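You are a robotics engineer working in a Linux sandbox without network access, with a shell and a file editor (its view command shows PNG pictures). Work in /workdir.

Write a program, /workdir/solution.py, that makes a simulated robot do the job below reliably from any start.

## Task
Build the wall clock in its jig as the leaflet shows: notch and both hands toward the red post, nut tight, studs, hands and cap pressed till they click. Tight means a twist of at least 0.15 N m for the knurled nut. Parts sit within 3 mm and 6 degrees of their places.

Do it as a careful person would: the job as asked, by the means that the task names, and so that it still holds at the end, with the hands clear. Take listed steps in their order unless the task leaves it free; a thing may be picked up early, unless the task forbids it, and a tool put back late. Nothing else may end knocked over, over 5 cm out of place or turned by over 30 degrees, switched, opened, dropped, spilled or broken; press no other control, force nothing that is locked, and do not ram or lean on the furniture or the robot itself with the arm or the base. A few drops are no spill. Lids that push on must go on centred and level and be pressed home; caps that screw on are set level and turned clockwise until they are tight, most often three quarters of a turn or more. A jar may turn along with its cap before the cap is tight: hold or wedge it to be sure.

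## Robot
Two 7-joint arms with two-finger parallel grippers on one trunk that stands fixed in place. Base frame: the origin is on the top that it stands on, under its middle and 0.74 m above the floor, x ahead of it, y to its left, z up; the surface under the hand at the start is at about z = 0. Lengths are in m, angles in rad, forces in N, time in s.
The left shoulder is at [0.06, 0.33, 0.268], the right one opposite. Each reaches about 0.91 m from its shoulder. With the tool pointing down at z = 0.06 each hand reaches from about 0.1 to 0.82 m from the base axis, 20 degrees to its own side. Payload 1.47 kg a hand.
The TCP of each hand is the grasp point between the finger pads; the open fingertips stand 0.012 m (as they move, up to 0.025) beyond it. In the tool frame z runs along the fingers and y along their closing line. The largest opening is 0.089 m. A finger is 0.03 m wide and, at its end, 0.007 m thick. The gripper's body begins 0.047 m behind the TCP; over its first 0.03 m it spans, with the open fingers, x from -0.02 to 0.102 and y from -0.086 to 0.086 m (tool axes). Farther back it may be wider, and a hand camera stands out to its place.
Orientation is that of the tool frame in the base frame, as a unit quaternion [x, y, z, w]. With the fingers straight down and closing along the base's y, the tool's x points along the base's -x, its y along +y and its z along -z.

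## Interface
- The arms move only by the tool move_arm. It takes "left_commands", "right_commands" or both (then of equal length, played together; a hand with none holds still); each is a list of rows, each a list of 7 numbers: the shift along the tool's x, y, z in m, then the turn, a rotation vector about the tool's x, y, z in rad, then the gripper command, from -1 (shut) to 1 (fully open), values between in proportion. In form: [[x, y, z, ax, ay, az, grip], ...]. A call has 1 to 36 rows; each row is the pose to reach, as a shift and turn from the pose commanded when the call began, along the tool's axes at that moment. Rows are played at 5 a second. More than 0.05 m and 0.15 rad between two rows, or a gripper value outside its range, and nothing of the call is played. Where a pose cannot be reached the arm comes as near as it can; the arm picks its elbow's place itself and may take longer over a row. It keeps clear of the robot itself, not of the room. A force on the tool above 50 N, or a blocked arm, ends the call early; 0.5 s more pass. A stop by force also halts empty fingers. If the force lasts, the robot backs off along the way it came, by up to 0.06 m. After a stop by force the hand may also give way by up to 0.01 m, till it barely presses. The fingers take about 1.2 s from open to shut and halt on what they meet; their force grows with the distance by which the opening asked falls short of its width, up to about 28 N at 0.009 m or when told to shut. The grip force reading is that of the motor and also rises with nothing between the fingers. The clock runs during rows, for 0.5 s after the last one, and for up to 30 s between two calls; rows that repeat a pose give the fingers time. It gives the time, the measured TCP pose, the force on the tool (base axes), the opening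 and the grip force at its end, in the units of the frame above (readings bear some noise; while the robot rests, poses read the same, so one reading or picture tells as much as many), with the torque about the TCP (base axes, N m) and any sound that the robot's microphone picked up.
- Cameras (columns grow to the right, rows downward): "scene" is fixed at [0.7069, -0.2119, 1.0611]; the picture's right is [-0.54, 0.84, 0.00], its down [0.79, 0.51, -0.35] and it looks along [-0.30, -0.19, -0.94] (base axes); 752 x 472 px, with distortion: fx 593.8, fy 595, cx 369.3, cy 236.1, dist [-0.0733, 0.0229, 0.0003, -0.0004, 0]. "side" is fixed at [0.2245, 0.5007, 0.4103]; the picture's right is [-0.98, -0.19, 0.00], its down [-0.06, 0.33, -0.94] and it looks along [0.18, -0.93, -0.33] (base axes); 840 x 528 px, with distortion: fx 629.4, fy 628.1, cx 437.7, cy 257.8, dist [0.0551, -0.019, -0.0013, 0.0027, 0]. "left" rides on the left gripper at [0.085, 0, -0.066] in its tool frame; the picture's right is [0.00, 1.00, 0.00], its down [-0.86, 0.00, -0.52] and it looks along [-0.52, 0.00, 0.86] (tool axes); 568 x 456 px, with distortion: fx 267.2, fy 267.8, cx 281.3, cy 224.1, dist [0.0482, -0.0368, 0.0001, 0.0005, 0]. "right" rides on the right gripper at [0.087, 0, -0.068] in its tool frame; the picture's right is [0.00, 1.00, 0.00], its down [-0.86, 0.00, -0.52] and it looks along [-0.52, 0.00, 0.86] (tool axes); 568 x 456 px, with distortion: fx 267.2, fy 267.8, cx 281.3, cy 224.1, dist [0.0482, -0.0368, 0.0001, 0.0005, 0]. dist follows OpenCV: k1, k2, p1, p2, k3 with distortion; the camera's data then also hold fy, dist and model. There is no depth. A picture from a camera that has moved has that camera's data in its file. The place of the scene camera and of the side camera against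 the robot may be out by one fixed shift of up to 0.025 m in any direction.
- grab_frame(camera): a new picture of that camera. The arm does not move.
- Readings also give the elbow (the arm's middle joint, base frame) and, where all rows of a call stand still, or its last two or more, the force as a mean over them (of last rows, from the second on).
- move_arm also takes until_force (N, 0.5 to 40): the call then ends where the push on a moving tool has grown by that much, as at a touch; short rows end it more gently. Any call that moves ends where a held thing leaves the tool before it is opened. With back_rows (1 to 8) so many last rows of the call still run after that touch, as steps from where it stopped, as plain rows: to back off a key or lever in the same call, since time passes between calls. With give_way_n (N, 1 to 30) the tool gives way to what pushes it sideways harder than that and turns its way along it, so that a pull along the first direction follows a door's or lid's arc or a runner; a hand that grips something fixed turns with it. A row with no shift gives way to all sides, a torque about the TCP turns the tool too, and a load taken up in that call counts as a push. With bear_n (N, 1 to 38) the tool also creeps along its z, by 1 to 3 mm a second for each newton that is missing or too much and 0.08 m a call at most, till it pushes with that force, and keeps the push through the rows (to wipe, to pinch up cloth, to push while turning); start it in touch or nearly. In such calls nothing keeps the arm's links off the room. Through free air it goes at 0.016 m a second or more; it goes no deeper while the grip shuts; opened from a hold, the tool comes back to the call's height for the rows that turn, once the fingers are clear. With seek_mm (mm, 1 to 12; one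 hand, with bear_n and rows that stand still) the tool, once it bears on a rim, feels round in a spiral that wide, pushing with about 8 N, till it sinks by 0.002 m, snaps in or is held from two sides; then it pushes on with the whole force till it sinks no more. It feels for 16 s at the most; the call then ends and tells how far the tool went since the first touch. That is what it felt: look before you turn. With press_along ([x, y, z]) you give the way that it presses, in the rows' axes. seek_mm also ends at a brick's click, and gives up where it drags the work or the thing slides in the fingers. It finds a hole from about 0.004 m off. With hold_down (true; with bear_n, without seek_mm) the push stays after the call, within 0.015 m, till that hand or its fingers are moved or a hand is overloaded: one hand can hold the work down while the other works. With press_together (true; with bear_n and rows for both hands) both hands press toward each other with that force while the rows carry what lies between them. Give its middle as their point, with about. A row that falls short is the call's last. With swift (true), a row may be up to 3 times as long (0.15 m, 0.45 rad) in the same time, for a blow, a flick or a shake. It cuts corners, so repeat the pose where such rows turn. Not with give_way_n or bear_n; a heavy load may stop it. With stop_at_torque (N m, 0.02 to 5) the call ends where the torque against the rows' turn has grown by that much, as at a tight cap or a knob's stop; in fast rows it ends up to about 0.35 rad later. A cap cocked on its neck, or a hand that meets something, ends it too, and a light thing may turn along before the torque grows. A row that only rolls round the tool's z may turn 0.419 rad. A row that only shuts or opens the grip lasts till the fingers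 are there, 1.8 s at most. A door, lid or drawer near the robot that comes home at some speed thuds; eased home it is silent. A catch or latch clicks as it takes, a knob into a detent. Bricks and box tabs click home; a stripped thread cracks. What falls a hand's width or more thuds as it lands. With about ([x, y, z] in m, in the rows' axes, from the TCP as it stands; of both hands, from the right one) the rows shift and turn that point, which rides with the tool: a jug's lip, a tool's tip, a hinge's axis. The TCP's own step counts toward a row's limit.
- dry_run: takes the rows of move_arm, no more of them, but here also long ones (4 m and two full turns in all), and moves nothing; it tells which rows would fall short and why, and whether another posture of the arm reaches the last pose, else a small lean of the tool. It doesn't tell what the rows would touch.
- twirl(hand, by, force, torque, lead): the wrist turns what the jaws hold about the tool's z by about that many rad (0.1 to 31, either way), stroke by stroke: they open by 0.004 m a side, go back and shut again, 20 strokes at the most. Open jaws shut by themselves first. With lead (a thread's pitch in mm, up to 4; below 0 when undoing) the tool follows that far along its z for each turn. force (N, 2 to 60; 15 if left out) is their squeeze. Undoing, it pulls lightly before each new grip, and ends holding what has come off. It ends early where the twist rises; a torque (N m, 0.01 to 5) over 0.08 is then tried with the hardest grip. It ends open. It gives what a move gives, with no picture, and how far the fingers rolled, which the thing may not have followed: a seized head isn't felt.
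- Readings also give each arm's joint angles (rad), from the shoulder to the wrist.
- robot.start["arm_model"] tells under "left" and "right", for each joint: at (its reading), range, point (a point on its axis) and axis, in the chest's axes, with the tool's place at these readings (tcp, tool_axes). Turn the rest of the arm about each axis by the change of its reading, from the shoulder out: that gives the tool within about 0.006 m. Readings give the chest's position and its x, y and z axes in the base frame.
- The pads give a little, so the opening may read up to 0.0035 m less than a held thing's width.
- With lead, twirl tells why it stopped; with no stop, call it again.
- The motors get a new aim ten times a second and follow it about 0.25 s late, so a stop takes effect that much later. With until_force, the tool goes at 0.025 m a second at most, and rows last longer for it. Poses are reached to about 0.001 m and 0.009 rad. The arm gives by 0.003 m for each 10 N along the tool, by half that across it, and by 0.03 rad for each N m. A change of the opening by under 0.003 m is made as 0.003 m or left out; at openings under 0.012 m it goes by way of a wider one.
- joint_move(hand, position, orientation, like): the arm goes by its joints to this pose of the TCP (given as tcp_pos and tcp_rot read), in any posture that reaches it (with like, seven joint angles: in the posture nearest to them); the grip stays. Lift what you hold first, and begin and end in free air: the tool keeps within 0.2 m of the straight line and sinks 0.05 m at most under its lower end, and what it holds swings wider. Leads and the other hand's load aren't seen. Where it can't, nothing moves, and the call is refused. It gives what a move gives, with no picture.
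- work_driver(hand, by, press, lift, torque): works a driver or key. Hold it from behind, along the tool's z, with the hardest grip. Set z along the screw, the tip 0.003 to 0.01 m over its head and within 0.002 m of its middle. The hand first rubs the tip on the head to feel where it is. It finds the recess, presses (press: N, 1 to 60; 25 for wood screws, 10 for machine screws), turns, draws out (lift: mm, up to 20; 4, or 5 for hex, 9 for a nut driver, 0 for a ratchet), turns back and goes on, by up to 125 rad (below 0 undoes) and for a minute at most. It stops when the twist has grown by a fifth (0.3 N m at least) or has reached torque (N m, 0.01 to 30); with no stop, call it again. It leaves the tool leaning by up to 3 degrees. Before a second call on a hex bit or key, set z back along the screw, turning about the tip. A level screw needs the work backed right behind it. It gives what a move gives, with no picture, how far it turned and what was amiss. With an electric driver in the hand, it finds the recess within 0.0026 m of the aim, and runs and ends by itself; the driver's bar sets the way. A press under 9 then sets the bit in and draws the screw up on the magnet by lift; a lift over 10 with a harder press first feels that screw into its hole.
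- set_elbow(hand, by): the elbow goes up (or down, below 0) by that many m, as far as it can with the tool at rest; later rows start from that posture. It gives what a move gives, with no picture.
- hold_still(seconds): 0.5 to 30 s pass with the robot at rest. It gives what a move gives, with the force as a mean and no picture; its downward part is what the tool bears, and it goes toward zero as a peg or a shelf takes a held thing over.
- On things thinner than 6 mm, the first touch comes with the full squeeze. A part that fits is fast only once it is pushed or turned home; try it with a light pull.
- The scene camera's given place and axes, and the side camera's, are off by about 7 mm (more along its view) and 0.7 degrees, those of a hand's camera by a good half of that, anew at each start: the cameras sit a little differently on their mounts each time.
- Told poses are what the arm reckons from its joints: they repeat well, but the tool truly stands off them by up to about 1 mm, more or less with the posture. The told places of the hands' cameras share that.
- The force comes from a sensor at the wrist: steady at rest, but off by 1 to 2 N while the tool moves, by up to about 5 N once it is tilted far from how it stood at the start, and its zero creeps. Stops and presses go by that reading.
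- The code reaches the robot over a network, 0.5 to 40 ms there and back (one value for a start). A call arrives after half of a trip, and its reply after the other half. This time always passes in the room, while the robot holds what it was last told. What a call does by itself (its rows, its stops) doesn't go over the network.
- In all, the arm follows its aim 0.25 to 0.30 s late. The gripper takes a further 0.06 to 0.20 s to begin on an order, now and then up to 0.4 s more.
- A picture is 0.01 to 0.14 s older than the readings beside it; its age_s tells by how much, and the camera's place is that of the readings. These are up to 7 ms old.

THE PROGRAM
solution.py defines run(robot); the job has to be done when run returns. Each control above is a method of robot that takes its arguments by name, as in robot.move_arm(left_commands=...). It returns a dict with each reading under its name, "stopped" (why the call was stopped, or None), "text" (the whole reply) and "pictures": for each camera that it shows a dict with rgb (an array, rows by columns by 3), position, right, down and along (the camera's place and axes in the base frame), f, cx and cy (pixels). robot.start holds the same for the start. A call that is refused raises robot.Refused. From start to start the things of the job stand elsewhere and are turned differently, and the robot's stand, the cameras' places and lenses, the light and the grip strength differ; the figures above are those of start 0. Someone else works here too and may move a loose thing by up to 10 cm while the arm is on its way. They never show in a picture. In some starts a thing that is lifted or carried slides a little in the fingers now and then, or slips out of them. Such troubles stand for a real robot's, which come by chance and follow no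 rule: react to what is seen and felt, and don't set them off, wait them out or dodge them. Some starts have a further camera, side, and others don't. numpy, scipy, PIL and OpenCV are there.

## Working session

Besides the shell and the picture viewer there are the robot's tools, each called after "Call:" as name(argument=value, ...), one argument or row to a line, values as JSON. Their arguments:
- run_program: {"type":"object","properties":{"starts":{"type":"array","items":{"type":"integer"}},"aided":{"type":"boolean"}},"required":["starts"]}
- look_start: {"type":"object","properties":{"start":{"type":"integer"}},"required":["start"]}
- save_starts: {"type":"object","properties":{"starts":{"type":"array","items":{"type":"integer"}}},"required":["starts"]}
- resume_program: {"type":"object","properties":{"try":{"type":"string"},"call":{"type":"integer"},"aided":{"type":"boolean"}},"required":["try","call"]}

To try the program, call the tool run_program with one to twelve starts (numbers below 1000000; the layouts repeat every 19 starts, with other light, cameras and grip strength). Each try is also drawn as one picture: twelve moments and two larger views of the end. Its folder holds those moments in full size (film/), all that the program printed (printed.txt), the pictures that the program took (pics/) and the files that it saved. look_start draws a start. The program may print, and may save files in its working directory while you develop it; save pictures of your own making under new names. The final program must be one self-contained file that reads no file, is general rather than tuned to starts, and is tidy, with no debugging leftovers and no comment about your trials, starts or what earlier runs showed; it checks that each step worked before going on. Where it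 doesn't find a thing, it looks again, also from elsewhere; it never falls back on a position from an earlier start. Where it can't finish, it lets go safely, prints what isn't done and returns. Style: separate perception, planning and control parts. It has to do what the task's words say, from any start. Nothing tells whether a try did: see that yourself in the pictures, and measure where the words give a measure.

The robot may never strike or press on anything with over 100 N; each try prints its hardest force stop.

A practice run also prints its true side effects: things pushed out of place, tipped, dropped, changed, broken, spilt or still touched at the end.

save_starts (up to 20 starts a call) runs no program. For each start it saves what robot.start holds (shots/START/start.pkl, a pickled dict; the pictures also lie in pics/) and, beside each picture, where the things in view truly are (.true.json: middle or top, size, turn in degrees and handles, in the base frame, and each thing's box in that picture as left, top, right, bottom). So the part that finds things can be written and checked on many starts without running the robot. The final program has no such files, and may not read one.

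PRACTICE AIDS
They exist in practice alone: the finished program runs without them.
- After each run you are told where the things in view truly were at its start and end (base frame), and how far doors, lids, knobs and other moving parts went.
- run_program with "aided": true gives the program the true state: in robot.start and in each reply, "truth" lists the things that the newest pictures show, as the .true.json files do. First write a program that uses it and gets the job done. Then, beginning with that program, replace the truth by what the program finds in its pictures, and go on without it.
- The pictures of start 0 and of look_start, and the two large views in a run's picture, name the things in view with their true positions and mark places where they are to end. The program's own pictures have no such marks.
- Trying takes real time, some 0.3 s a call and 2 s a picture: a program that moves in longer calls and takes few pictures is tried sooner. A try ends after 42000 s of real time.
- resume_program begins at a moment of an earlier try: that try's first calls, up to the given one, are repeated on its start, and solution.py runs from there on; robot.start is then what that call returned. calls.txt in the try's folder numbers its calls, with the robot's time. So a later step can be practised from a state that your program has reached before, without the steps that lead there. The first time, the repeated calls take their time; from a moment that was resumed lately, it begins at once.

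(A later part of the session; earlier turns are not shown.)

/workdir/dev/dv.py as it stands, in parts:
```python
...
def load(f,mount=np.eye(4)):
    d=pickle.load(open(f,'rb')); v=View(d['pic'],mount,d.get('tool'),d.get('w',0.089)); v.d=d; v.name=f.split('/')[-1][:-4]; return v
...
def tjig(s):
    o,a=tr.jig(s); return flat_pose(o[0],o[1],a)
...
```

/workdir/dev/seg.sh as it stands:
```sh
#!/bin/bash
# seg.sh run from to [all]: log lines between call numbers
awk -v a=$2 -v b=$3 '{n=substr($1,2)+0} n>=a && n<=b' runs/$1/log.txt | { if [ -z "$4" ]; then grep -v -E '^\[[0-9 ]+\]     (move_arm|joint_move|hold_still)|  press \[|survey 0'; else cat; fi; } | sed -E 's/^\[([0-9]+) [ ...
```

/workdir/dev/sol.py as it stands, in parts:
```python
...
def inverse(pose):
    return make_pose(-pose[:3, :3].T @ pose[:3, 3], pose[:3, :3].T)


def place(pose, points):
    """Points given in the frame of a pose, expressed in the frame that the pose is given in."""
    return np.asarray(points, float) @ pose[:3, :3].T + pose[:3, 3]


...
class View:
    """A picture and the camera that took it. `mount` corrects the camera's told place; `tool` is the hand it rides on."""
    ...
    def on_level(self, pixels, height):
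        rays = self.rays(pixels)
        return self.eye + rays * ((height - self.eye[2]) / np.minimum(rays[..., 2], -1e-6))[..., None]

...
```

View /workdir/view/a.png

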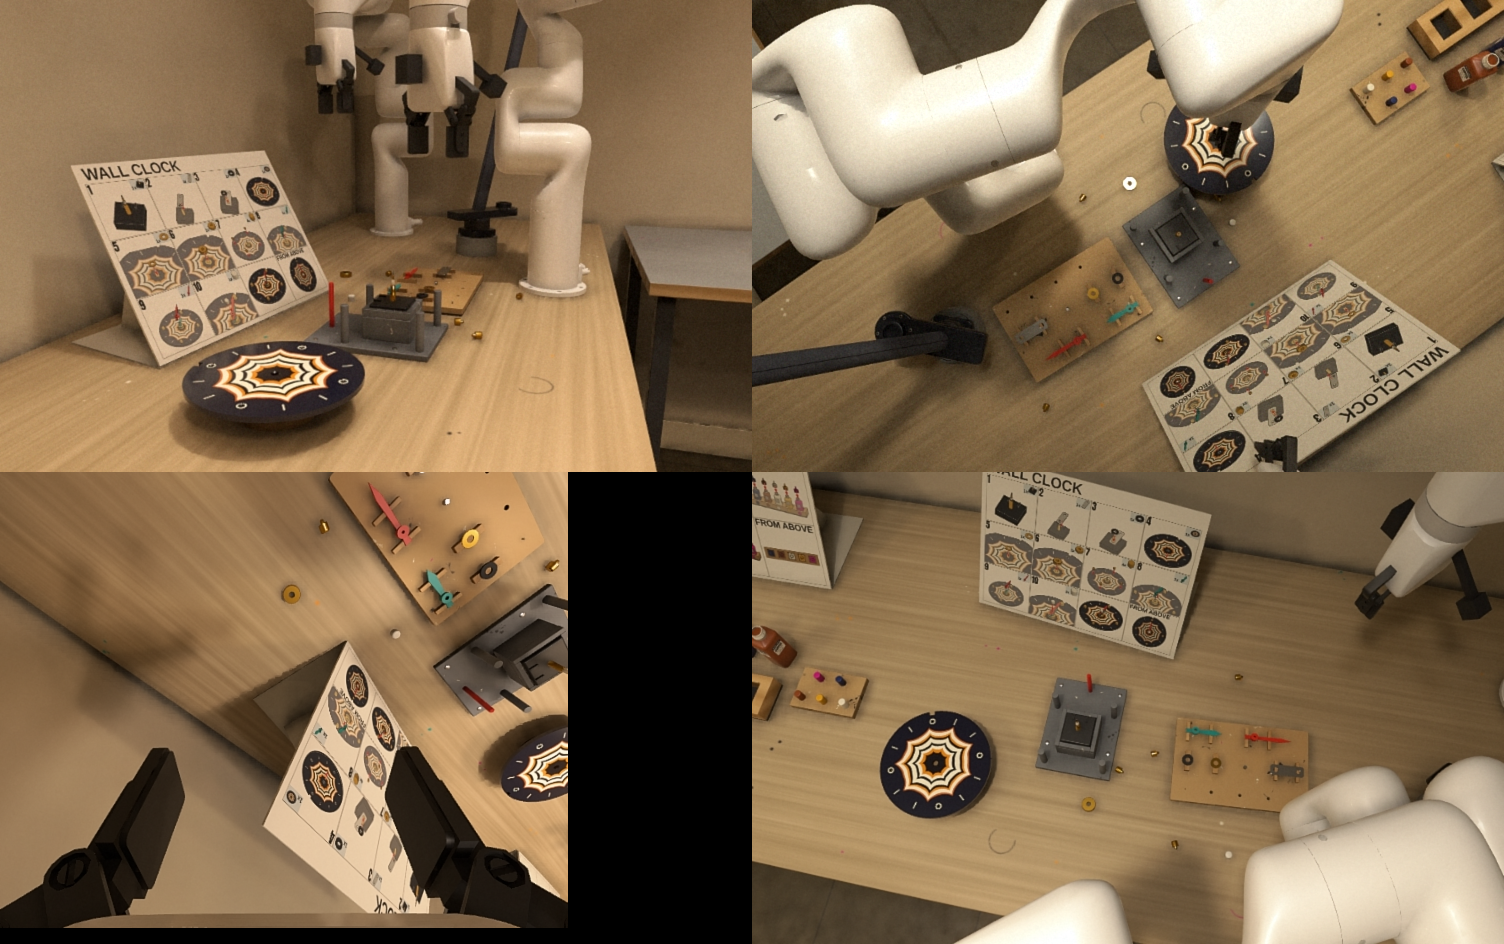

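```bash
cd /workdir && cat > dev/t31.py <<'E'
from off import *
s=pickle.load(open('shots/3/start.pkl','rb')); v=View(s['pictures']['scene']); J=tjig(3)
for px in [(357,213),(600,224),(480,217),(200,300),(650,440)]: print(px, place(inverse(J),v.on_level(np.array([px],float),0.0)))
E
PYTHONPATH=dev python3 dev/t31.py; cat dev/dv.py | head -40; cat dev/strict.py dev/r.py
```

```text
import sys, glob; sys.path.insert(0,'/workdir/dev')
import sol; from sol import *; import truth as tr
sol.log=log=lambda *a: None
def load(f,mount=np.eye(4)):
    d=pickle.load(open(f,'rb')); v=View(d['pic'],mount,d.get('tool'),d.get('w',0.089)); v.d=d; v.name=f.split('/')[-1][:-4]; return v
def views(run,pat,mount=np.eye(4)): return [load(f,mount) for f in sorted(glob.glob(f'/workdir/runs/{run}/*_{pat}.pkl'))]
def tjig(s):
    o,a=tr.jig(s); return flat_pose(o[0],o[1],a)
def draw(e,pose,camera=None,sc=3,pad=15,maxs=560):
    px=e.view.project(place(pose,e.points),camera); lo=np.maximum(px.min(0)-pad,0).astype(int); hi=np.minimum(px.max(0)+pad,e.view.size).astype(int)
    sc=min(sc,maxs/(hi-lo).max())
    im=(255*(e.view.image[lo[1]:hi[1],lo[0]:hi[0],::-1]/255)**0.75).astype(np.uint8); im=cv2.resize(im,None,fx=sc,fy=sc,interpolation=cv2.INTER_CUBIC)
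    er=e.errors(pose,camera)
    for p,x,w in zip(px,er,e.weights):
        cv2.circle(im,tuple((((p-lo+.5)*sc-.5)*8).astype(int).tolist()),8,(0,255,0) if abs(x)<.8 and w>.2 else (255,0,255),-1,cv2.LINE_AA,3)
    return im
def mont(ims,cols,out='m'):
    h=max(i.shape[0] for i in ims); w=max(i.shape[1] for i in ims)
    ims=[cv2.copyMakeBorder(i,0,h-i.shape[0],0,w-i.shape[1],cv2.BORDER_CONSTANT) for i in ims]
    while len(ims)%cols: ims.append(np.zeros_like(ims[0]))
    cv2.imwrite('/workdir/view/'+out+'.png',np.vstack([np.hstack(ims[i:i+cols]) for i in range(0,len(ims),cols)]))
def rect(v,T,xr,yr,res,grid=0.01,gain=1.0):
    xs=np.arange(xr[0],xr[1],res); ys=np.arange(yr[1],yr[0],-res)
    P=place(T,np.stack([*np.meshgrid(xs,ys),np.zeros((len(ys),len(xs)))],-1))
    im=np.mean([cv2.remap(w.image[:,:,::-1].copy(),w.project(P).astype(np.float32),None,cv2.INTER_CUBIC) for w in (v if isinstance(v,list) else [v])],0)
    im=(255*np.clip(im/255.*gain,0,1)**0.7).astype(np.uint8); ov=im.copy()
    for g in np.arange(np.ceil(xr[0]/grid),xr[1]/grid):
        c=int(round((g*grid-xr[0])/res)); cv2.line(ov,(c,0),(c,len(ys)),(255,255,0),1)
        if g%2==0: [cv2.putText(i,'%d'%round(g*grid*1e3),(c+1,10),0,0.35,(0,0,255),1) for i in (im,ov)]
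    for g in np.arange(np.ceil(yr[0]/grid),yr[1]/grid):
        c=int(round((yr[1]-g*grid)/res)); cv2.line(ov,(0,c),(len(xs),c),(255,255,0),1)
        if g%2==0: [cv2.putText(i,'%d'%round(g*grid*1e3),(0,c-1),0,0.35,(0,0,255),1) for i in (im,ov)]
    return cv2.addWeighted(im,0.8,ov,0.2,0)
def dims(items,make,d0,prior=0.001,slop=None,rounds=(3,2,1.5),solids=lambda p:[]):
    """items: list of (views,pose); make(d)->outline; fits d and one pose for each item"""
    keys=list(d0); d=dict(d0); poses=[p for v,p in items]; slop=np.array(slop or [.001,.001,.001,.002,.002,.02])
    for reach in rounds:
        o=make(d); sets=[]
        for k,(vs,_) in enumerate(items):
            for v in vs:
_LOG['strict']=TrueTraceback (most recent call last):
  File "/workdir/dev/t31.py", line 1, in <module>
    from off import *
  File "/workdir/dev/off.py", line 1, in <module>
    from dv import *
  File "/workdir/dev/dv.py", line 2, in <module>
    import sol; from sol import *; import truth as tr
    ^^^^^^^^^^
  File "/workdir/dev/sol.py", line 11, in <module>
    import cv2
ModuleNotFoundError: No module named 'cv2'
cat: dev/r.py: No such file or directory
```

```bash
cd /workdir && python3 dev/t31.py; cat dev/build.py dev/ed.py
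```

```text
(357, 213) [[ 0.5202 -1.2147  0.    ]]
(600, 224) [[-0.322  -1.2571  0.    ]]
(480, 217) [[ 0.0788 -1.2704  0.    ]]
(200, 300) [[ 0.4213 -0.0978  0.    ]]
(650, 440) [[-0.3256  0.178   0.    ]]
import sys, glob, re
args=sys.argv[1:]
final='final' in args
extra=[a for a in args if a.endswith('.py')]
text=''.join(open(f).read() for f in sorted(glob.glob('/workdir/src/*.py')))
for e in extra: text+='\n'+open(e).read()
if final:
    text=''.join(l for l in text.splitlines(True) if '#DBG' not in l).rstrip()+'\n'
open('/workdir/solution.py' if 'lib' not in args else '/workdir/dev/sol.py','w').write(text)
if not extra and not final: open('/workdir/dev/sol.py','w').write(text)
compile(text,'solution','exec')
def sub(p,*pairs):
    s=open('/workdir/src/'+p).read()
    for a,b in zip(pairs[::2],pairs[1::2]):
        assert s.count(a)==1,(p,a,s.count(a)); s=s.replace(a,b)
    open('/workdir/src/'+p,'w').write(s)
```

```bash
cd /workdir && grep -l -E "DROPPED|slipped|left the tool" runs/*/log.txt; for x in "029_start3 200 212" "029_start5 650 662" "029_start15 1104 1118"; do echo == $x; set -- $x; awk -v a=$2 -v b=$3 '{n=substr($1,2)+0} n>=a && n<=b' runs/$1/log.txt | sed -E 's/ +/ /g; s/the right forearm leant.*64 N//' | grep -v -E "TRUTH|hold_still" | cut -c1-210; done
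```

```text
runs/007_start0/log.txt
runs/007_start13/log.txt
runs/014_start0/log.txt
runs/023_start4/log.txt
runs/027_start0/log.txt
runs/029_start15/log.txt
runs/029_start17/log.txt
runs/029_start3/log.txt
runs/029_start5/log.txt
== 029_start3 200 212
[200 284 246] move_arm {'until_force': 6} p [345.9 317.5 70.3] F [-0.1 -0.1 0.2] w 32.7 
[202 285 247] part rubber washer [-0.28 0.2 1.12] -7.807158326522754e-13 0.8246753246753247 lean 0.0
[203 285 248] scene [10.23 -9.39 7.14] 0.2162322842665947 0.9266802443991853 0.9266802443991853
[204 287 248] move_arm p [345.9 318. 60. ] F [0.1 0.2 0.4] w 32.7 
[205 289 249] move_arm {'until_force': 4} p [346.3 318.1 45.6] F [0.2 0.2 0.2] w 32.7 
[205 289 249] take: touched False short 0.52
[206 291 251] move_arm p [346.1 318.1 45.4] F [-0.2 0. 0.8] w 20.0  | stopped in row 1 (left hand): the held thing left the tool; the commanded pose is now the measured one
[207 292 253] held [ 0.03 0.15 22.18] 22.4
[208 294 255] move_arm p [345.5 318. 80. ] F [ 0.1 -0.1 -0.1] w 18.4 
[208 294 255] TROUBLE the rubber washer the rubber washer slipped out of the fingers
[209 295 256] move_arm p [346. 317.7 155.8] F [0.3 0. 0.5] w 18.4 
[209 295 256] DROPPED rubber washer at [ -5.72 -160.39 57.82]
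[211 299 258] move_arm p [346. 317.6 155.2] F [ 0.2 -0.2 0.4] w 29.7 
[212 301 259] joint_move p [346.2 343.6 198.1] F [-0.1 0.2 0.2] w 29.7 
== 029_start5 650 662
[650 1330 1461] move_arm p [ 294.3 -306.1 26.6] F [ 0.7 0.1 -0.7] w 22.7 
[651 1332 1462] move_arm p [ 294.3 -306.1 26.6] F [ 0.7 0.3 -0.7] w 12.2 
[652 1332 1462] held [-16.09 -0.54 20.12] 12.2
[653 1334 1463] move_arm p [ 294.1 -305.9 61.4] F [ 0.5 0.2 -1.1] w 12.2 
[654 1335 1464] move_arm p [ 293.5 -305.9 85.1] F [ 0.3 0.1 -1.2] w 12.2 
[657 1338 1467] joint_move p [ 586.4 -256.7 298. ] F [ 0.6 -0.6 -0.8] w 12.2 
[658 1338 1468] refused it found no way there; nothing moved [-0.871 -0.3 0.822 2.316 -1.731 -0.11 1.098] [-0.2268 0.3205 0.4482 1.9183 -1.5035 0.8663 1.8576]
[659 1340 1469] joint_move p [ 635.3 -280.7 316.8] OFF [ -8.71 -10.28 -33.25] 0.288 F [ 0.5 -1.7 -1.1] w 0.0 heard: thud | stopped (right hand): the held thing left the tool; the commanded pose is now the measu
[659 1340 1469] POSTURE differs 0.3778049630920757 [-0.672 -0.124 0.693 2.22 -1.463 0.159 1.1 ]
[659 1340 1469] TROUBLE hour stud 4 the stud slipped out of the fingers
[659 1340 1469] DROPPED stud at [-173.74 -18.76 294.68]
[661 1344 1471] move_arm p [ 635.5 -278.9 318. ] F [ 0.4 -0.3 -0.4] w 30.1 
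[662 1345 1472] joint_move p [ 674.4 -336.9 295.2] F [ 0.3 -0.2 -0.9] w 30.1 
== 029_start15 1104 1118
[1105 1610 1197] relocate [-0.17 0.19 -0.45] [0.0737 0.0086 1.1713] 0.06102545931471634
[1106 1611 1198] move_arm p [ 582.1 -240.2 41. ] F [ 0.9 0.3 -0.2] w 22.8 
[1107 1612 1199] move_arm p [ 581.9 -239.7 41.1] F [ 0.6 0.3 -0.2] w 22.8 
[1108 1615 1200] move_arm {'until_force': 2.5} p [ 582.3 -239.7 25.7] OFF [ 0.25 -0.25 -4.62] 0.003 F [0.8 0.6 0.5] w 22.8 stopped in row 10 (right hand): the force on the tool changed by as much as was asked; 
[1108 1615 1200] take: touched True short -0.38
[1109 1616 1200] move_arm p [ 582.2 -239.6 26.6] F [ 0.5 0.7 -0.4] w 22.8 
[1110 1617 1201] move_arm p [ 582.1 -239.6 26.6] F [ 0.8 0.8 -0.3] w 11.6 
[1111 1618 1202] held [-16.4 0.13 20.83] 11.6
[1112 1619 1202] move_arm p [ 581.9 -239.7 61.3] F [ 0.8 0.4 -0.7] w 10.4 
[1113 1620 1203] move_arm p [ 582.5 -239.4 69. ] OFF [-0.05 -0.62 16.08] 0.002 F [ 0.3 0.1 -0.2] w 0.0 stopped in row 1 (right hand): the held thing left the tool; the commanded pose is now the measured one
[1115 1621 1204] TROUBLE hour stud 2 the stud slipped out of the fingers
[1116 1622 1205] move_arm p [ 582.3 -240. 154.9] F [ 0.5 0.7 -0.4] w 0.0 
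[1116 1622 1205] DROPPED stud at [-221.3 -64.71 48.25]
[1118 1626 1206] move_arm p [ 582.4 -240. 155.4] F [ 0.3 0.7 -0.4] w 30.0 
```

```bash
cd /workdir && grep -n -B9 -A1 -m1 -E "left the tool|slipped" runs/023_start4/log.txt | sed -E 's/ +/ /g' | grep -v TRUTH | cut -c1-200; echo; grep -n -B4 -A1 -E "left the tool" runs/029_start17/log.txt | sed -E 's/ +/ /g' | cut -c1-200 | head -20;  W=200 bash dev/seg.sh 029_start17 158 170 all; for r in 007_start0 007_start13 014_start0; do grep -B2 -m2 "left the tool" runs/$r/log.txt | cut -c1-200; done
```

```text
156-[137 205 162] move_arm p [524.9 324.8 154.8] F [ 0.3 0.1 -0.3] w 20.0 
157-[138 206 164] hold_still {'seconds': 0.5} p [524.7 325. 154.9] F [ 0.2 0. -0.3] w 20.0 
158-[140 208 165] move_arm p [556.2 398.7 154.5] F [-0.1 -0.1 -0.4] w 20.0 
159-[141 209 167] hold_still {'seconds': 0.5} p [555.9 399.4 154.6] F [ 0.3 0.1 -0.1] w 20.0 
160-[143 210 168] move_arm p [513.7 377.7 150.2] F [ 0.6 -0.1 0.1] w 20.0 
161-[143 210 168] shaft [ 0.01 0.41 -0.14] 0.7938931297709924 2
162-[144 211 169] hold_still {'seconds': 0.5} p [513.7 377.7 149.7] F [ 0.1 0. -0.3] w 20.0 
163-[145 211 170] in hand hanger [-0.9 0.28 0.29] [ 0.0159 0.0722 -0.4307] 0.6744186046511628
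165:[146 212 171] move_arm p [514.1 377.8 130.9] F [0.3 0.1 0.1] w 0.0 stopped in row 3 (left hand): the held thing left the tool; the commanded pose is now the measured one
166-[146 212 171] TROUBLE the hanger the hanger slipped out of the fingers

179-[160 216 188] scene [17.23 4.53 10.78] 0.01953715262597015 0.8907849829351536 0.8907849829351536
180-[161 217 188] move_arm p [ 319.5 -275.4 59.7] F [0.3 0.3 0. ] w 32.8 
181-[162 220 190] move_arm {'until_force': 4} p [ 319.5 -275.2 44.7] F [0.3 0.1 0.1] w 32.8 
182-[162 220 190] take: touched False short -0.38
183:[163 222 192] move_arm p [ 319.7 -275.2 44.8] F [0.3 0.3 0. ] w 20.1 stopped in row 1 (right hand): the held thing left the tool; the commanded pose is now the measured one
184-[164 222 193] hold_still {'seconds': 0.5} p [ 319.7 -275.2 44.8] F [0.2 0. 0.2] w 15.1 
--
2064-[1832 2778 2265] move_arm p [ 427.6 -390.5 117.3] OFF [ 7.08 9.49 -24.37] 0.030 F [ 1.2 1.9 39.9] w 0.0 
2065-[1832 2778 2265] press [ 1. 1.7 39.3] [-2.05 1.93 -1.4 ] False
2066-[1833 2779 2268] move_arm p [ 427.7 -390.5 117.3] OFF [ 7.14 10.88 -26.6 ] 0.035 F [ 0.4 0.5 43.5] w 0.0 
2067-[1833 2779 2268] press [ 0.2 0.3 42.9] [-1.95 1.93 -1.4 ] False
2068:[1834 2781 2274] move_arm p [ 429.7 -392.9 118.6] F [ 0.3 -0.3 0.3] w 6.0 stopped in row 7 (right hand): the held thing left the tool; the commanded pose is now the measured one
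2069-[1835 2782 2275] move_arm p [ 429.3 -392.7 149.4] F [ 0.3 -0.2 -0.6] w 6.0 
158 hold_still {'seconds': 0.5} p [ 319.3 -275.4 70.3] F [ 0.2 -0.1 0.1] w 32.8 
159 part rubber washer [0.01 0.42 1.28] -1.106e-12 0.740 lean 0.0
159 TRUTH rubber washer tool [-1.4 -0.8 0.8] jig [ 1.4 -0.8 -0.8] yaw 0 tilt 0 0 [0.022, 0.025]
160 scene [17.23 4.53 10.78] 0.019 0.890 0.890
161 move_arm p [ 319.5 -275.4 59.7] F [0.3 0.3 0. ] w 32.8 
162 move_arm {'until_force': 4} p [ 319.5 -275.2 44.7] F [0.3 0.1 0.1] w 32.8 
162 take: touched False short -0.38
163 move_arm p [ 319.7 -275.2 44.8] F [0.3 0.3 0. ] w 20.1 stopped in row 1 (right hand): the held thing left the tool
164 hold_still {'seconds': 0.5} p [ 319.7 -275.2 44.8] F [0.2 0. 0.2] w 15.1 
165 move_arm p [ 319.6 -275.2 44.8] F [0.1 0. 0.2] w 32.5 
166 move_arm p [ 319. -275.6 80. ] F [0.4 0.1 0. ] w 32.5 
166 TROUBLE the rubber washer the fingers missed the rubber washer
167 move_arm p [ 319.9 -274.6 155.8] F [0.1 0. 0.2] w 32.5 
167 TROUBLE the rubber washer the rubber washer is lost
167 TROUBLE the rubber washer the rubber washer is lost
167 SKIPPED the rubber washer
167 STEP 5 the clock face
168 joint_move p [ 625.1 -465.2 183.1] F [0.3 0.1 0.1] w 32.5 
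169 hold_still {'seconds': 0.5} p [ 624.6 -464.7 183.3] F [0.3 0. 0.1] w 32.5 
[83 114 78]     move_arm  p [ 229.7 -143.7   48.2]  F [-0.8 -1.   9.2] w 0.0 
[84 115 79]     hold_still {'seconds': 0.5} p [ 229.7 -143.7   48.2]  F [-0.6 -0.7  9. ] w 0.0 
[86 116 81]     move_arm  p [ 228.6 -145.3   85.4] OFF [-0.14 -1.56  1.6 ] 0.003 F [-0.1 -0.5  0. ] w 0.0 stopped in row 2 (right hand): the held thing left the tool; the commanded pose is now the mea
[98 130 89]     move_arm  p [151.7  17.7  47.7] OFF [-0.52  0.39 -2.06] 0.005 F [-1.4  1.8  7.2] w 0.0 
[99 131 91]     hold_still {'seconds': 0.5} p [151.7  17.7  47.7]  F [-1.2  1.8  7.2] w 0.0 
[101 132 92]     move_arm  p [152.1  18.   85.9] OFF [0.5  0.01 1.8 ] 0.003 F [-0.2  0.1  0. ] w 0.0 stopped in row 2 (left hand): the held thing left the tool; the commanded pose is now the measured 
[207 240 27]     hold_still {'seconds': 0.5} p [ 318.8 -231.4   48.6]  F [-0.2  0.1  0.7] w 0.0 stops so far: 1, the hardest at 50 N
[207 240 27] held [-0.61  0.15 25.74]
[208 241 28]     move_arm  p [ 319.2 -231.    77.3]  F [-0.6 -0.2  0. ] w 0.0 stops so far: 1, the hardest at 50 N | stopped in row 2 (right hand): the held thing left the tool; the commanded pose is 
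```

```bash
cd /workdir && W=150 bash dev/seg.sh 029_start2 60 151 | grep -v TRUTH | head -40; echo ==3;  W=150 bash dev/seg.sh 029_start3 75 112| head -24; echo ==5;  W=150 bash dev/seg.sh 029_start5 58 100 | head -20
```

```text
60 calib [ 2.68 2.39 -8.6 ] [-0.063 -0.306 -0.002] [356.57 251.35 0. ] -44.996 0.889
60 leaflet [201.24 16.4 -0. ] 0.546
60 board [ 5.94 -229.46 0. ] 0.732
60 face [-98.56 161.26 46.88] 4.890 0.935
60 found nut [257.36 330.89 5.44] [-0.014 0.004 0.999] 0.032
60 found stud [420.43 340.24 6.78] [-0.689 0.723 -0.04 ] 0.138
60 found stud [177.75 289.31 7.27] [ 0.413 0.91 -0.025] 0.098
60 found stud [ 184.24 -100.2 5.72] [ 0.159 0.986 -0.033] 0.028
60 found stud [363.13 60.7 6.32] [-0.941 0.335 -0.036] 0.045
60 found cap [457.9 296.09 5.3 ] [0. 0. 1.] 0.0
60 missing []
60 STEP 1 making room
67 face [-98.49 161.3 46.64] [-0.105 -0.060 4.932] 0.951
67 pinch 165.0 1 [0.111 0.114 0.118 0.121 0.193]
76 inspect nut 2 [ 0.6 -0.61 -1.34] [ 0.006 -0.008 0.999] 0.055
84 relocate [-0.21 0.33 1.12] [ 2.322 0.250 -0.011] 0.033
87 take: touched True short -1.32
90 held [11.96 -0.32 25.9 ] 24.4
93 refused it found no way there; nothing moved [-0.703 -0.113 0.14 2.721 -2.649 -0.684 -2.279] [-0.585 -0.247 0.073 2.388 -1.401 0.548 -1.374]
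94 refused it found no way there; nothing moved [-0.703 -0.113 0.14 2.721 -2.649 -0.684 -2.279] [-0.644 -0.180 0.107 2.554 -2.025 -0.067 -1.826]
97 refused it found no way there; nothing moved [-0.658 -0.182 0.127 2.541 -2.089 -0.068 -1.759] [-0.585 -0.247 0.073 2.388 -1.401 0.548 -1.374]
113 inspect stud 2 [ 0.91 -0.87 -0.49] [-0.638 0.768 -0.047] 0.116
113 TROUBLE making room the fingers cannot get at a stud
120 inspect cap 2 [ 0. -0.24 -0.1 ] [ 0. -0. 1.] 0.083
128 relocate [0.16 0.21 0.86] [-0. 0. 0.] 0.116
131 take: touched True short -0.98
134 held [ 0.06 0.44 25.23] 12.7
150 inspect stud 2 [-0.05 -0.35 1.1 ] [-0.644 0.763 -0.049] 0.102
150 TROUBLE making room the fingers cannot get at a stud
151 STEP 2 measuring the shaft
151 NO WAY 0 0
151 shaft [0. 0. 0.] 0.0 0
151 STEP 3 the hanger
==3
81 inspect stud 2 [ 0.2 -0.23 0.99] [ 0.813 -0.579 -0.035] 0.058
81 TRUTH hour stud tool [ 0.3 -1. 1.1] jig [-0.1 1. -1.2] yaw -64 tilt 92 92 [0.0, 0.012]
89 relocate [-0.96 0.46 -1.96] [-0.247 -0.327 -0.323] 0.502
89 TRUTH hour stud tool [-26.7 -58.8 -0.5] jig [-35.8 53.7 0.8] yaw 134 tilt 92 92 [0.0, 0.012]
89 TROUBLE making room the stud has moved
96 inspect stud 2 [-0.02 -0.27 0.3 ] [-0.934 0.351 -0.048] 0.040
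96 TRUTH hour stud tool [ 0.9 -1.2 0.5] jig [-0.8 1.2 -0.7] yaw -106 tilt 92 93 [0.0, 0.012]
104 relocate [-0.83 0.4 -1.49] [-0.132 -0.320 0.222] 0.058
104 TRUTH hour stud tool [ 0.6 -1.3 -0.8] jig [0. 1.5 0.8] yaw -104 tilt 92 93 [0.0, 0.012]
107 take: touched True short -2.78
110 held [ 5.1 -0.03 21.03] 11.9
==5
59 face [-50.17 207.87 46.55] [-0.025 0.067 36.460] 0.969
59 TRUTH poured clock face tool [-0.3 0.2 0.5] jig [ 0.4 -0. -0.6] yaw 0 tilt 0 0 [0.04, 0.046]
59 pinch 205.0 1 [2.120 2.125 2.134 inf]
65 inspect nut 2 [-1.02 -0.41 -0.92] [-0.009 -0.007 0.999] 0.054
65 TRUTH knurled nut tool [ 0.3 -0.5 -0.7] jig [-0.6 0.2 0.6] yaw -175 tilt 0 1 [0.0, 0.009]
73 relocate [-0.64 0.19 -2.9 ] [-2.091 -2.826 -0.039] 0.520
73 TRUTH knurled nut tool [-11.3 -58.2 -3.3] jig [-53.3 -25.8 3.5] yaw -176 tilt 0 4 [0.0, 0.009]
73 TROUBLE making room the nut has moved
80 inspect stud 2 [-0.34 -0.6 -0.19] [ 0.761 0.645 -0.054] 0.047
80 TRUTH hour stud tool [ 0.1 -0.6 1.1] jig [-0.5 0.4 -1.1] yaw -83 tilt 92 93 [0.0, 0.012]
88 relocate [ 0.11 0.99 -1.42] [-0.280 0.136 -2.296] 0.069
88 TRUTH hour stud tool [ 0.2 -0.9 -0.4] jig [0.3 0.9 0.4] yaw -83 tilt 92 93 [0.0, 0.012]
92 take: touched True short -3.38
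95 held [ 5.32 0.24 19.84] 12.2
```

```bash
cd /workdir && W=190 bash dev/seg.sh 029_start17 92 101 all | head -24; echo; W=150 bash dev/seg.sh 029_start17 237 280| head -24; echo ==15; W=150 bash dev/seg.sh 029_start15 215 300 | head -24
```

```text
92 inspect stud 2 [-0.52 -0.14 -0.27] [ 0.024 0.998 -0.049] 0.026
92 TRUTH hour stud tool [1.2 1.2 0.3] jig [ 0.9 -1.4 -0.5] yaw -119 tilt 92 93 [0.01, 0.022]
93 move_arm p [ 405.8 -439.7 95.4] F [ 0.3 0. -0.4] w 20.4 
94 joint_move p [ 353.4 -407. 130.4] F [ 0.4 -0.2 -0.5] w 20.4 
95 joint_move p [ 353.3 -406.7 91.1] F [0.2 0.1 0.2] w 20.4 
97 hold_still {'seconds': 0.5} p [ 353.4 -406.8 91.1] F [0.4 0.2 0.2] w 20.4 
99 move_arm {'until_force': 6} p [ 354.3 -407.3 90.8] OFF [-29.81 39.37 -29.72] 0.003 F [0.4 0.3 0.7] w 20.4 stopped in row 1 (right hand): touch
99 TROUBLE making room the hand met something on its way to a part
100 move_arm p [ 354. -407.2 155.3] F [ 0.5 0.1 -0.3] w 20.4 
101 joint_move p [ 396.9 -432.4 94.7] F [ 0.3 -0.3 -0.3] w 20.4 

246 inspect nut 2 [-0.27 0.82 1.32] [-0.017 0.041 0.999 ] 0.081
246 TRUTH knurled nut tool [1.5 0.2 0.3] jig [ 1.5 0.3 -0.2] yaw 71 tilt 43 3 [-0.003, 0.027]
255 relocate [ 3.88 3.26 -1.06] [ 0.675 -0.689 0.040] 0.318
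255 TRUTH knurled nut tool [-5.8 -0.1 2.9] jig [ 6.5 -0.1 0.9] yaw 71 tilt 43 2 [-0.003, 0.027]
255 TROUBLE putting the nut on the nut has moved
265 inspect nut 2 [ 0.34 -1.09 -0.67] [-0.582 -0.489 0.648] 0.052
265 TRUTH knurled nut tool [ 0.5 -1.1 -0.4] jig [ 1. -0.7 0.5] yaw -108 tilt 43 50 [-0.003, 0.027]
275 relocate [0.4 1.81 0.57] [0.846 0.777 1.346] 0.025
275 TRUTH knurled nut tool [-2. 0.4 1.5] jig [ 2.5 0.2 -0.1] yaw -109 tilt 43 50 [-0.003, 0.027]
279 take: touched True short -1.86
==15
217 insert hanger offset [-0.23 0.06] -0.08 stop 67.71 True
219 NO WAY 0 0
219 shaft [0. 0. 0.] 0.0 0
219 seated hanger [0. 0. 0.] 4.357e-15 0.0
219 TRUTH steel hanger tool [ -0.7 -0.9 -65. ] jig [ 0.5 -1. 65. ] yaw 0 tilt 0 0 [0.126, 0.128]
219 STEP 4 the rubber washer
228 part rubber washer [-0.43 0.49 0.86] -1.290e-12 0.655 lean 0.0
228 TRUTH rubber washer tool [-1. -1. 0.4] jig [ 0.8 -1.1 -0.4] yaw 0 tilt 0 0 [0.022, 0.025]
229 scene [-12.51 -17.05 4.65] -0.505 0.919 0.919
232 take: touched False short 0.02
234 held [ 0.36 0.12 22.24] 20.7
240 in hand rubber washer [-1.05 0.17 0.46] [-0.015 0.148 -0. ] 0.682
240 TRUTH rubber washer tool [-1.3 -0.2 0.6] jig [ 1.1 -0.8 -0.6] yaw 0 tilt 0 0 [0.126, 0.129]
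245 insert rubber washer offset [-0.17 0.21] -0.04 stop 67.36 True
247 NO WAY 0 0
247 shaft [0. 0. 0.] 0.0 0
247 seated rubber washer [0. 0. 0.] 4.357e-15 0.0
247 TRUTH rubber washer tool [ -1.6 -0.9 -63.5] jig [ 1. -1.7 63.5] yaw -30 tilt 0 0 [0.126, 0.129]
247 STEP 5 the clock face
253 face [-25.03 276.72 46.6 ] [ 0.022 0.050 16.871] 0.922
253 TRUTH poured clock face tool [-0.4 0.5 0.6] jig [ 0.4 -0.4 -0.6] yaw 0 tilt 0 0 [0.04, 0.046]
253 pinch 205.0 1 [0.077 0.080 0.088 0.163 0.163]
254 scene [-12.51 -17.07 4.53] -0.496 0.914 0.914
266 held face [-0.05 0.33 -0. ] 0.126 0.972 at [ 0.3 0.45 121.9 ]
```

```bash
cd /workdir && W=150 bash dev/seg.sh 029_start15 300 520 | grep -v -E "missing|TRUTH" | head -24; W=150 bash dev/seg.sh 029_start15 40 200 | grep -v -E "TRUTH" | head -40
```

```text
301 NO WAY 0 0
301 shaft [0. 0. 0.] 0.0 0
301 seated brass washer [0. 0. 0.] 4.357e-15 0.0
301 STEP 7 putting the nut on
301 NO WAY 36 0
301 inspect nut 0 [ 0. 0. -0.6] [0. 0. 1.] 1.0
343 found nut [ 181.94 -339.27 4.84] [-0.037 -0.003 0.999] 0.049
343 NO WAY 36 0
343 inspect nut 0 [ 0. 0. -0.34] [0. 0. 1.] 1.0
386 found nut [ 182.25 -339.24 4.96] [-0.036 -0.001 0.999] 0.059
386 NO WAY 36 0
386 inspect nut 0 [ 0. 0. -0.46] [0. 0. 1.] 1.0
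429 found nut [ 182.27 -339.18 4.87] [-0.035 -0.001 0.999] 0.056
429 NO WAY 36 0
429 inspect nut 0 [ 0. 0. -0.37] [0. 0. 1.] 1.0
473 found nut [ 182.18 -339.25 4.85] [-0.035 -0.001 0.999] 0.059
473 NO WAY 36 0
473 inspect nut 0 [ 0. 0. -0.35] [0. 0. 1.] 1.0
516 found nut [ 182.38 -339.25 5.5 ] [-0.036 -0.003 0.999] 0.053
516 TROUBLE putting the nut on no nut could be taken
516 NO WAY 36 0
516 inspect nut 0 [ 0. 0. -1.] [0. 0. 1.] 1.0
51 calib [0.81 2.2 7.24] [ 0.192 -0.097 0.054] [ 463.89 -427.45 0. ] -134.896 0.892
51 leaflet [166.3 141.22 0. ] 0.537
51 board [ 10.61 -243.08 0. ] 0.790
51 face [-23.6 272.48 46.93] -34.772 0.832
51 found nut [ 181.97 -339.2 5.1 ] [-0.037 -0.001 0.999] 0.061
51 found stud [ 527.51 -226.39 5.97] [ 0.174 -0.983 -0.037] 0.096
51 found stud [ 431.12 -340.08 5.7 ] [-0.323 0.945 -0.027 ] 0.080
51 found stud [468.13 -76.72 6.55] [ 0.593 0.804 -0.031] 0.084
51 found stud [ 474.98 -527.92 6.73] [ 0.590 0.806 -0.025] 0.071
51 found cap [ 289.34 -276.28 19.84] [ 0. -0. 1.] 0.0
51 missing []
51 STEP 1 making room
60 face [-23.44 272.5 46.63] [ 0.124 0.064 -34.736] 0.924
60 turn [np.int64(2), np.int64(0), np.int64(1), np.int64(0), np.int64(4), np.int64(0), np.int64(7), np.int64(0), np.int64(6), np.int64(0), np.int64(0)
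73 face [-24.84 276.8 46.72] [-0.069 0.131 16.801] 0.885
73 pinch 210.000 -1 [0.117 0.118 0.131 0.131 0.134]
80 inspect stud 2 [ 0.01 -0.36 0.24] [ 0.177 -0.983 -0.031] 0.067
88 relocate [-0.26 0.44 -0.17] [ 0.181 0.044 -0.373] 0.081
92 take: touched True short -2.48
95 held [-4.73 0.07 20.4 ] 12.0
109 inspect stud 2 [-0.43 0.18 -0.85] [-0.368 0.928 -0.039] 0.053
117 relocate [ 0.99 -0.69 1.31] [-0.480 -0.047 3.374] 0.063
120 take: touched True short -0.48
123 held [-10.74 -0.81 20.05] 12.0
138 inspect stud 2 [-0. -0.59 -0.71] [ 0.601 0.797 -0.043 ] 0.066
147 relocate [0.42 0.18 1.13] [-0.509 0.576 3.573] 0.083
149 take: touched True short -0.58
152 held [-10.63 2.01 18.93] 15.6
168 inspect cap 2 [0.2 0.14 0.45] [ 0. -0. 1.] 0.090
176 relocate [0.86 0. 0.5 ] [-0. 0. 0.] 0.096
178 take: touched True short -0.91
181 held [ 7.15 0.16 27.51] 12.7
189 STEP 2 measuring the shaft
189 NO WAY 0 0
189 shaft [0. 0. 0.] 0.0 0
189 STEP 3 the hanger
198 part hanger [0.15 0. 0.65] 0.075 0.872 lean 0.0
199 scene [-12.47 -17.03 4.77] -0.519 0.926 0.926
```

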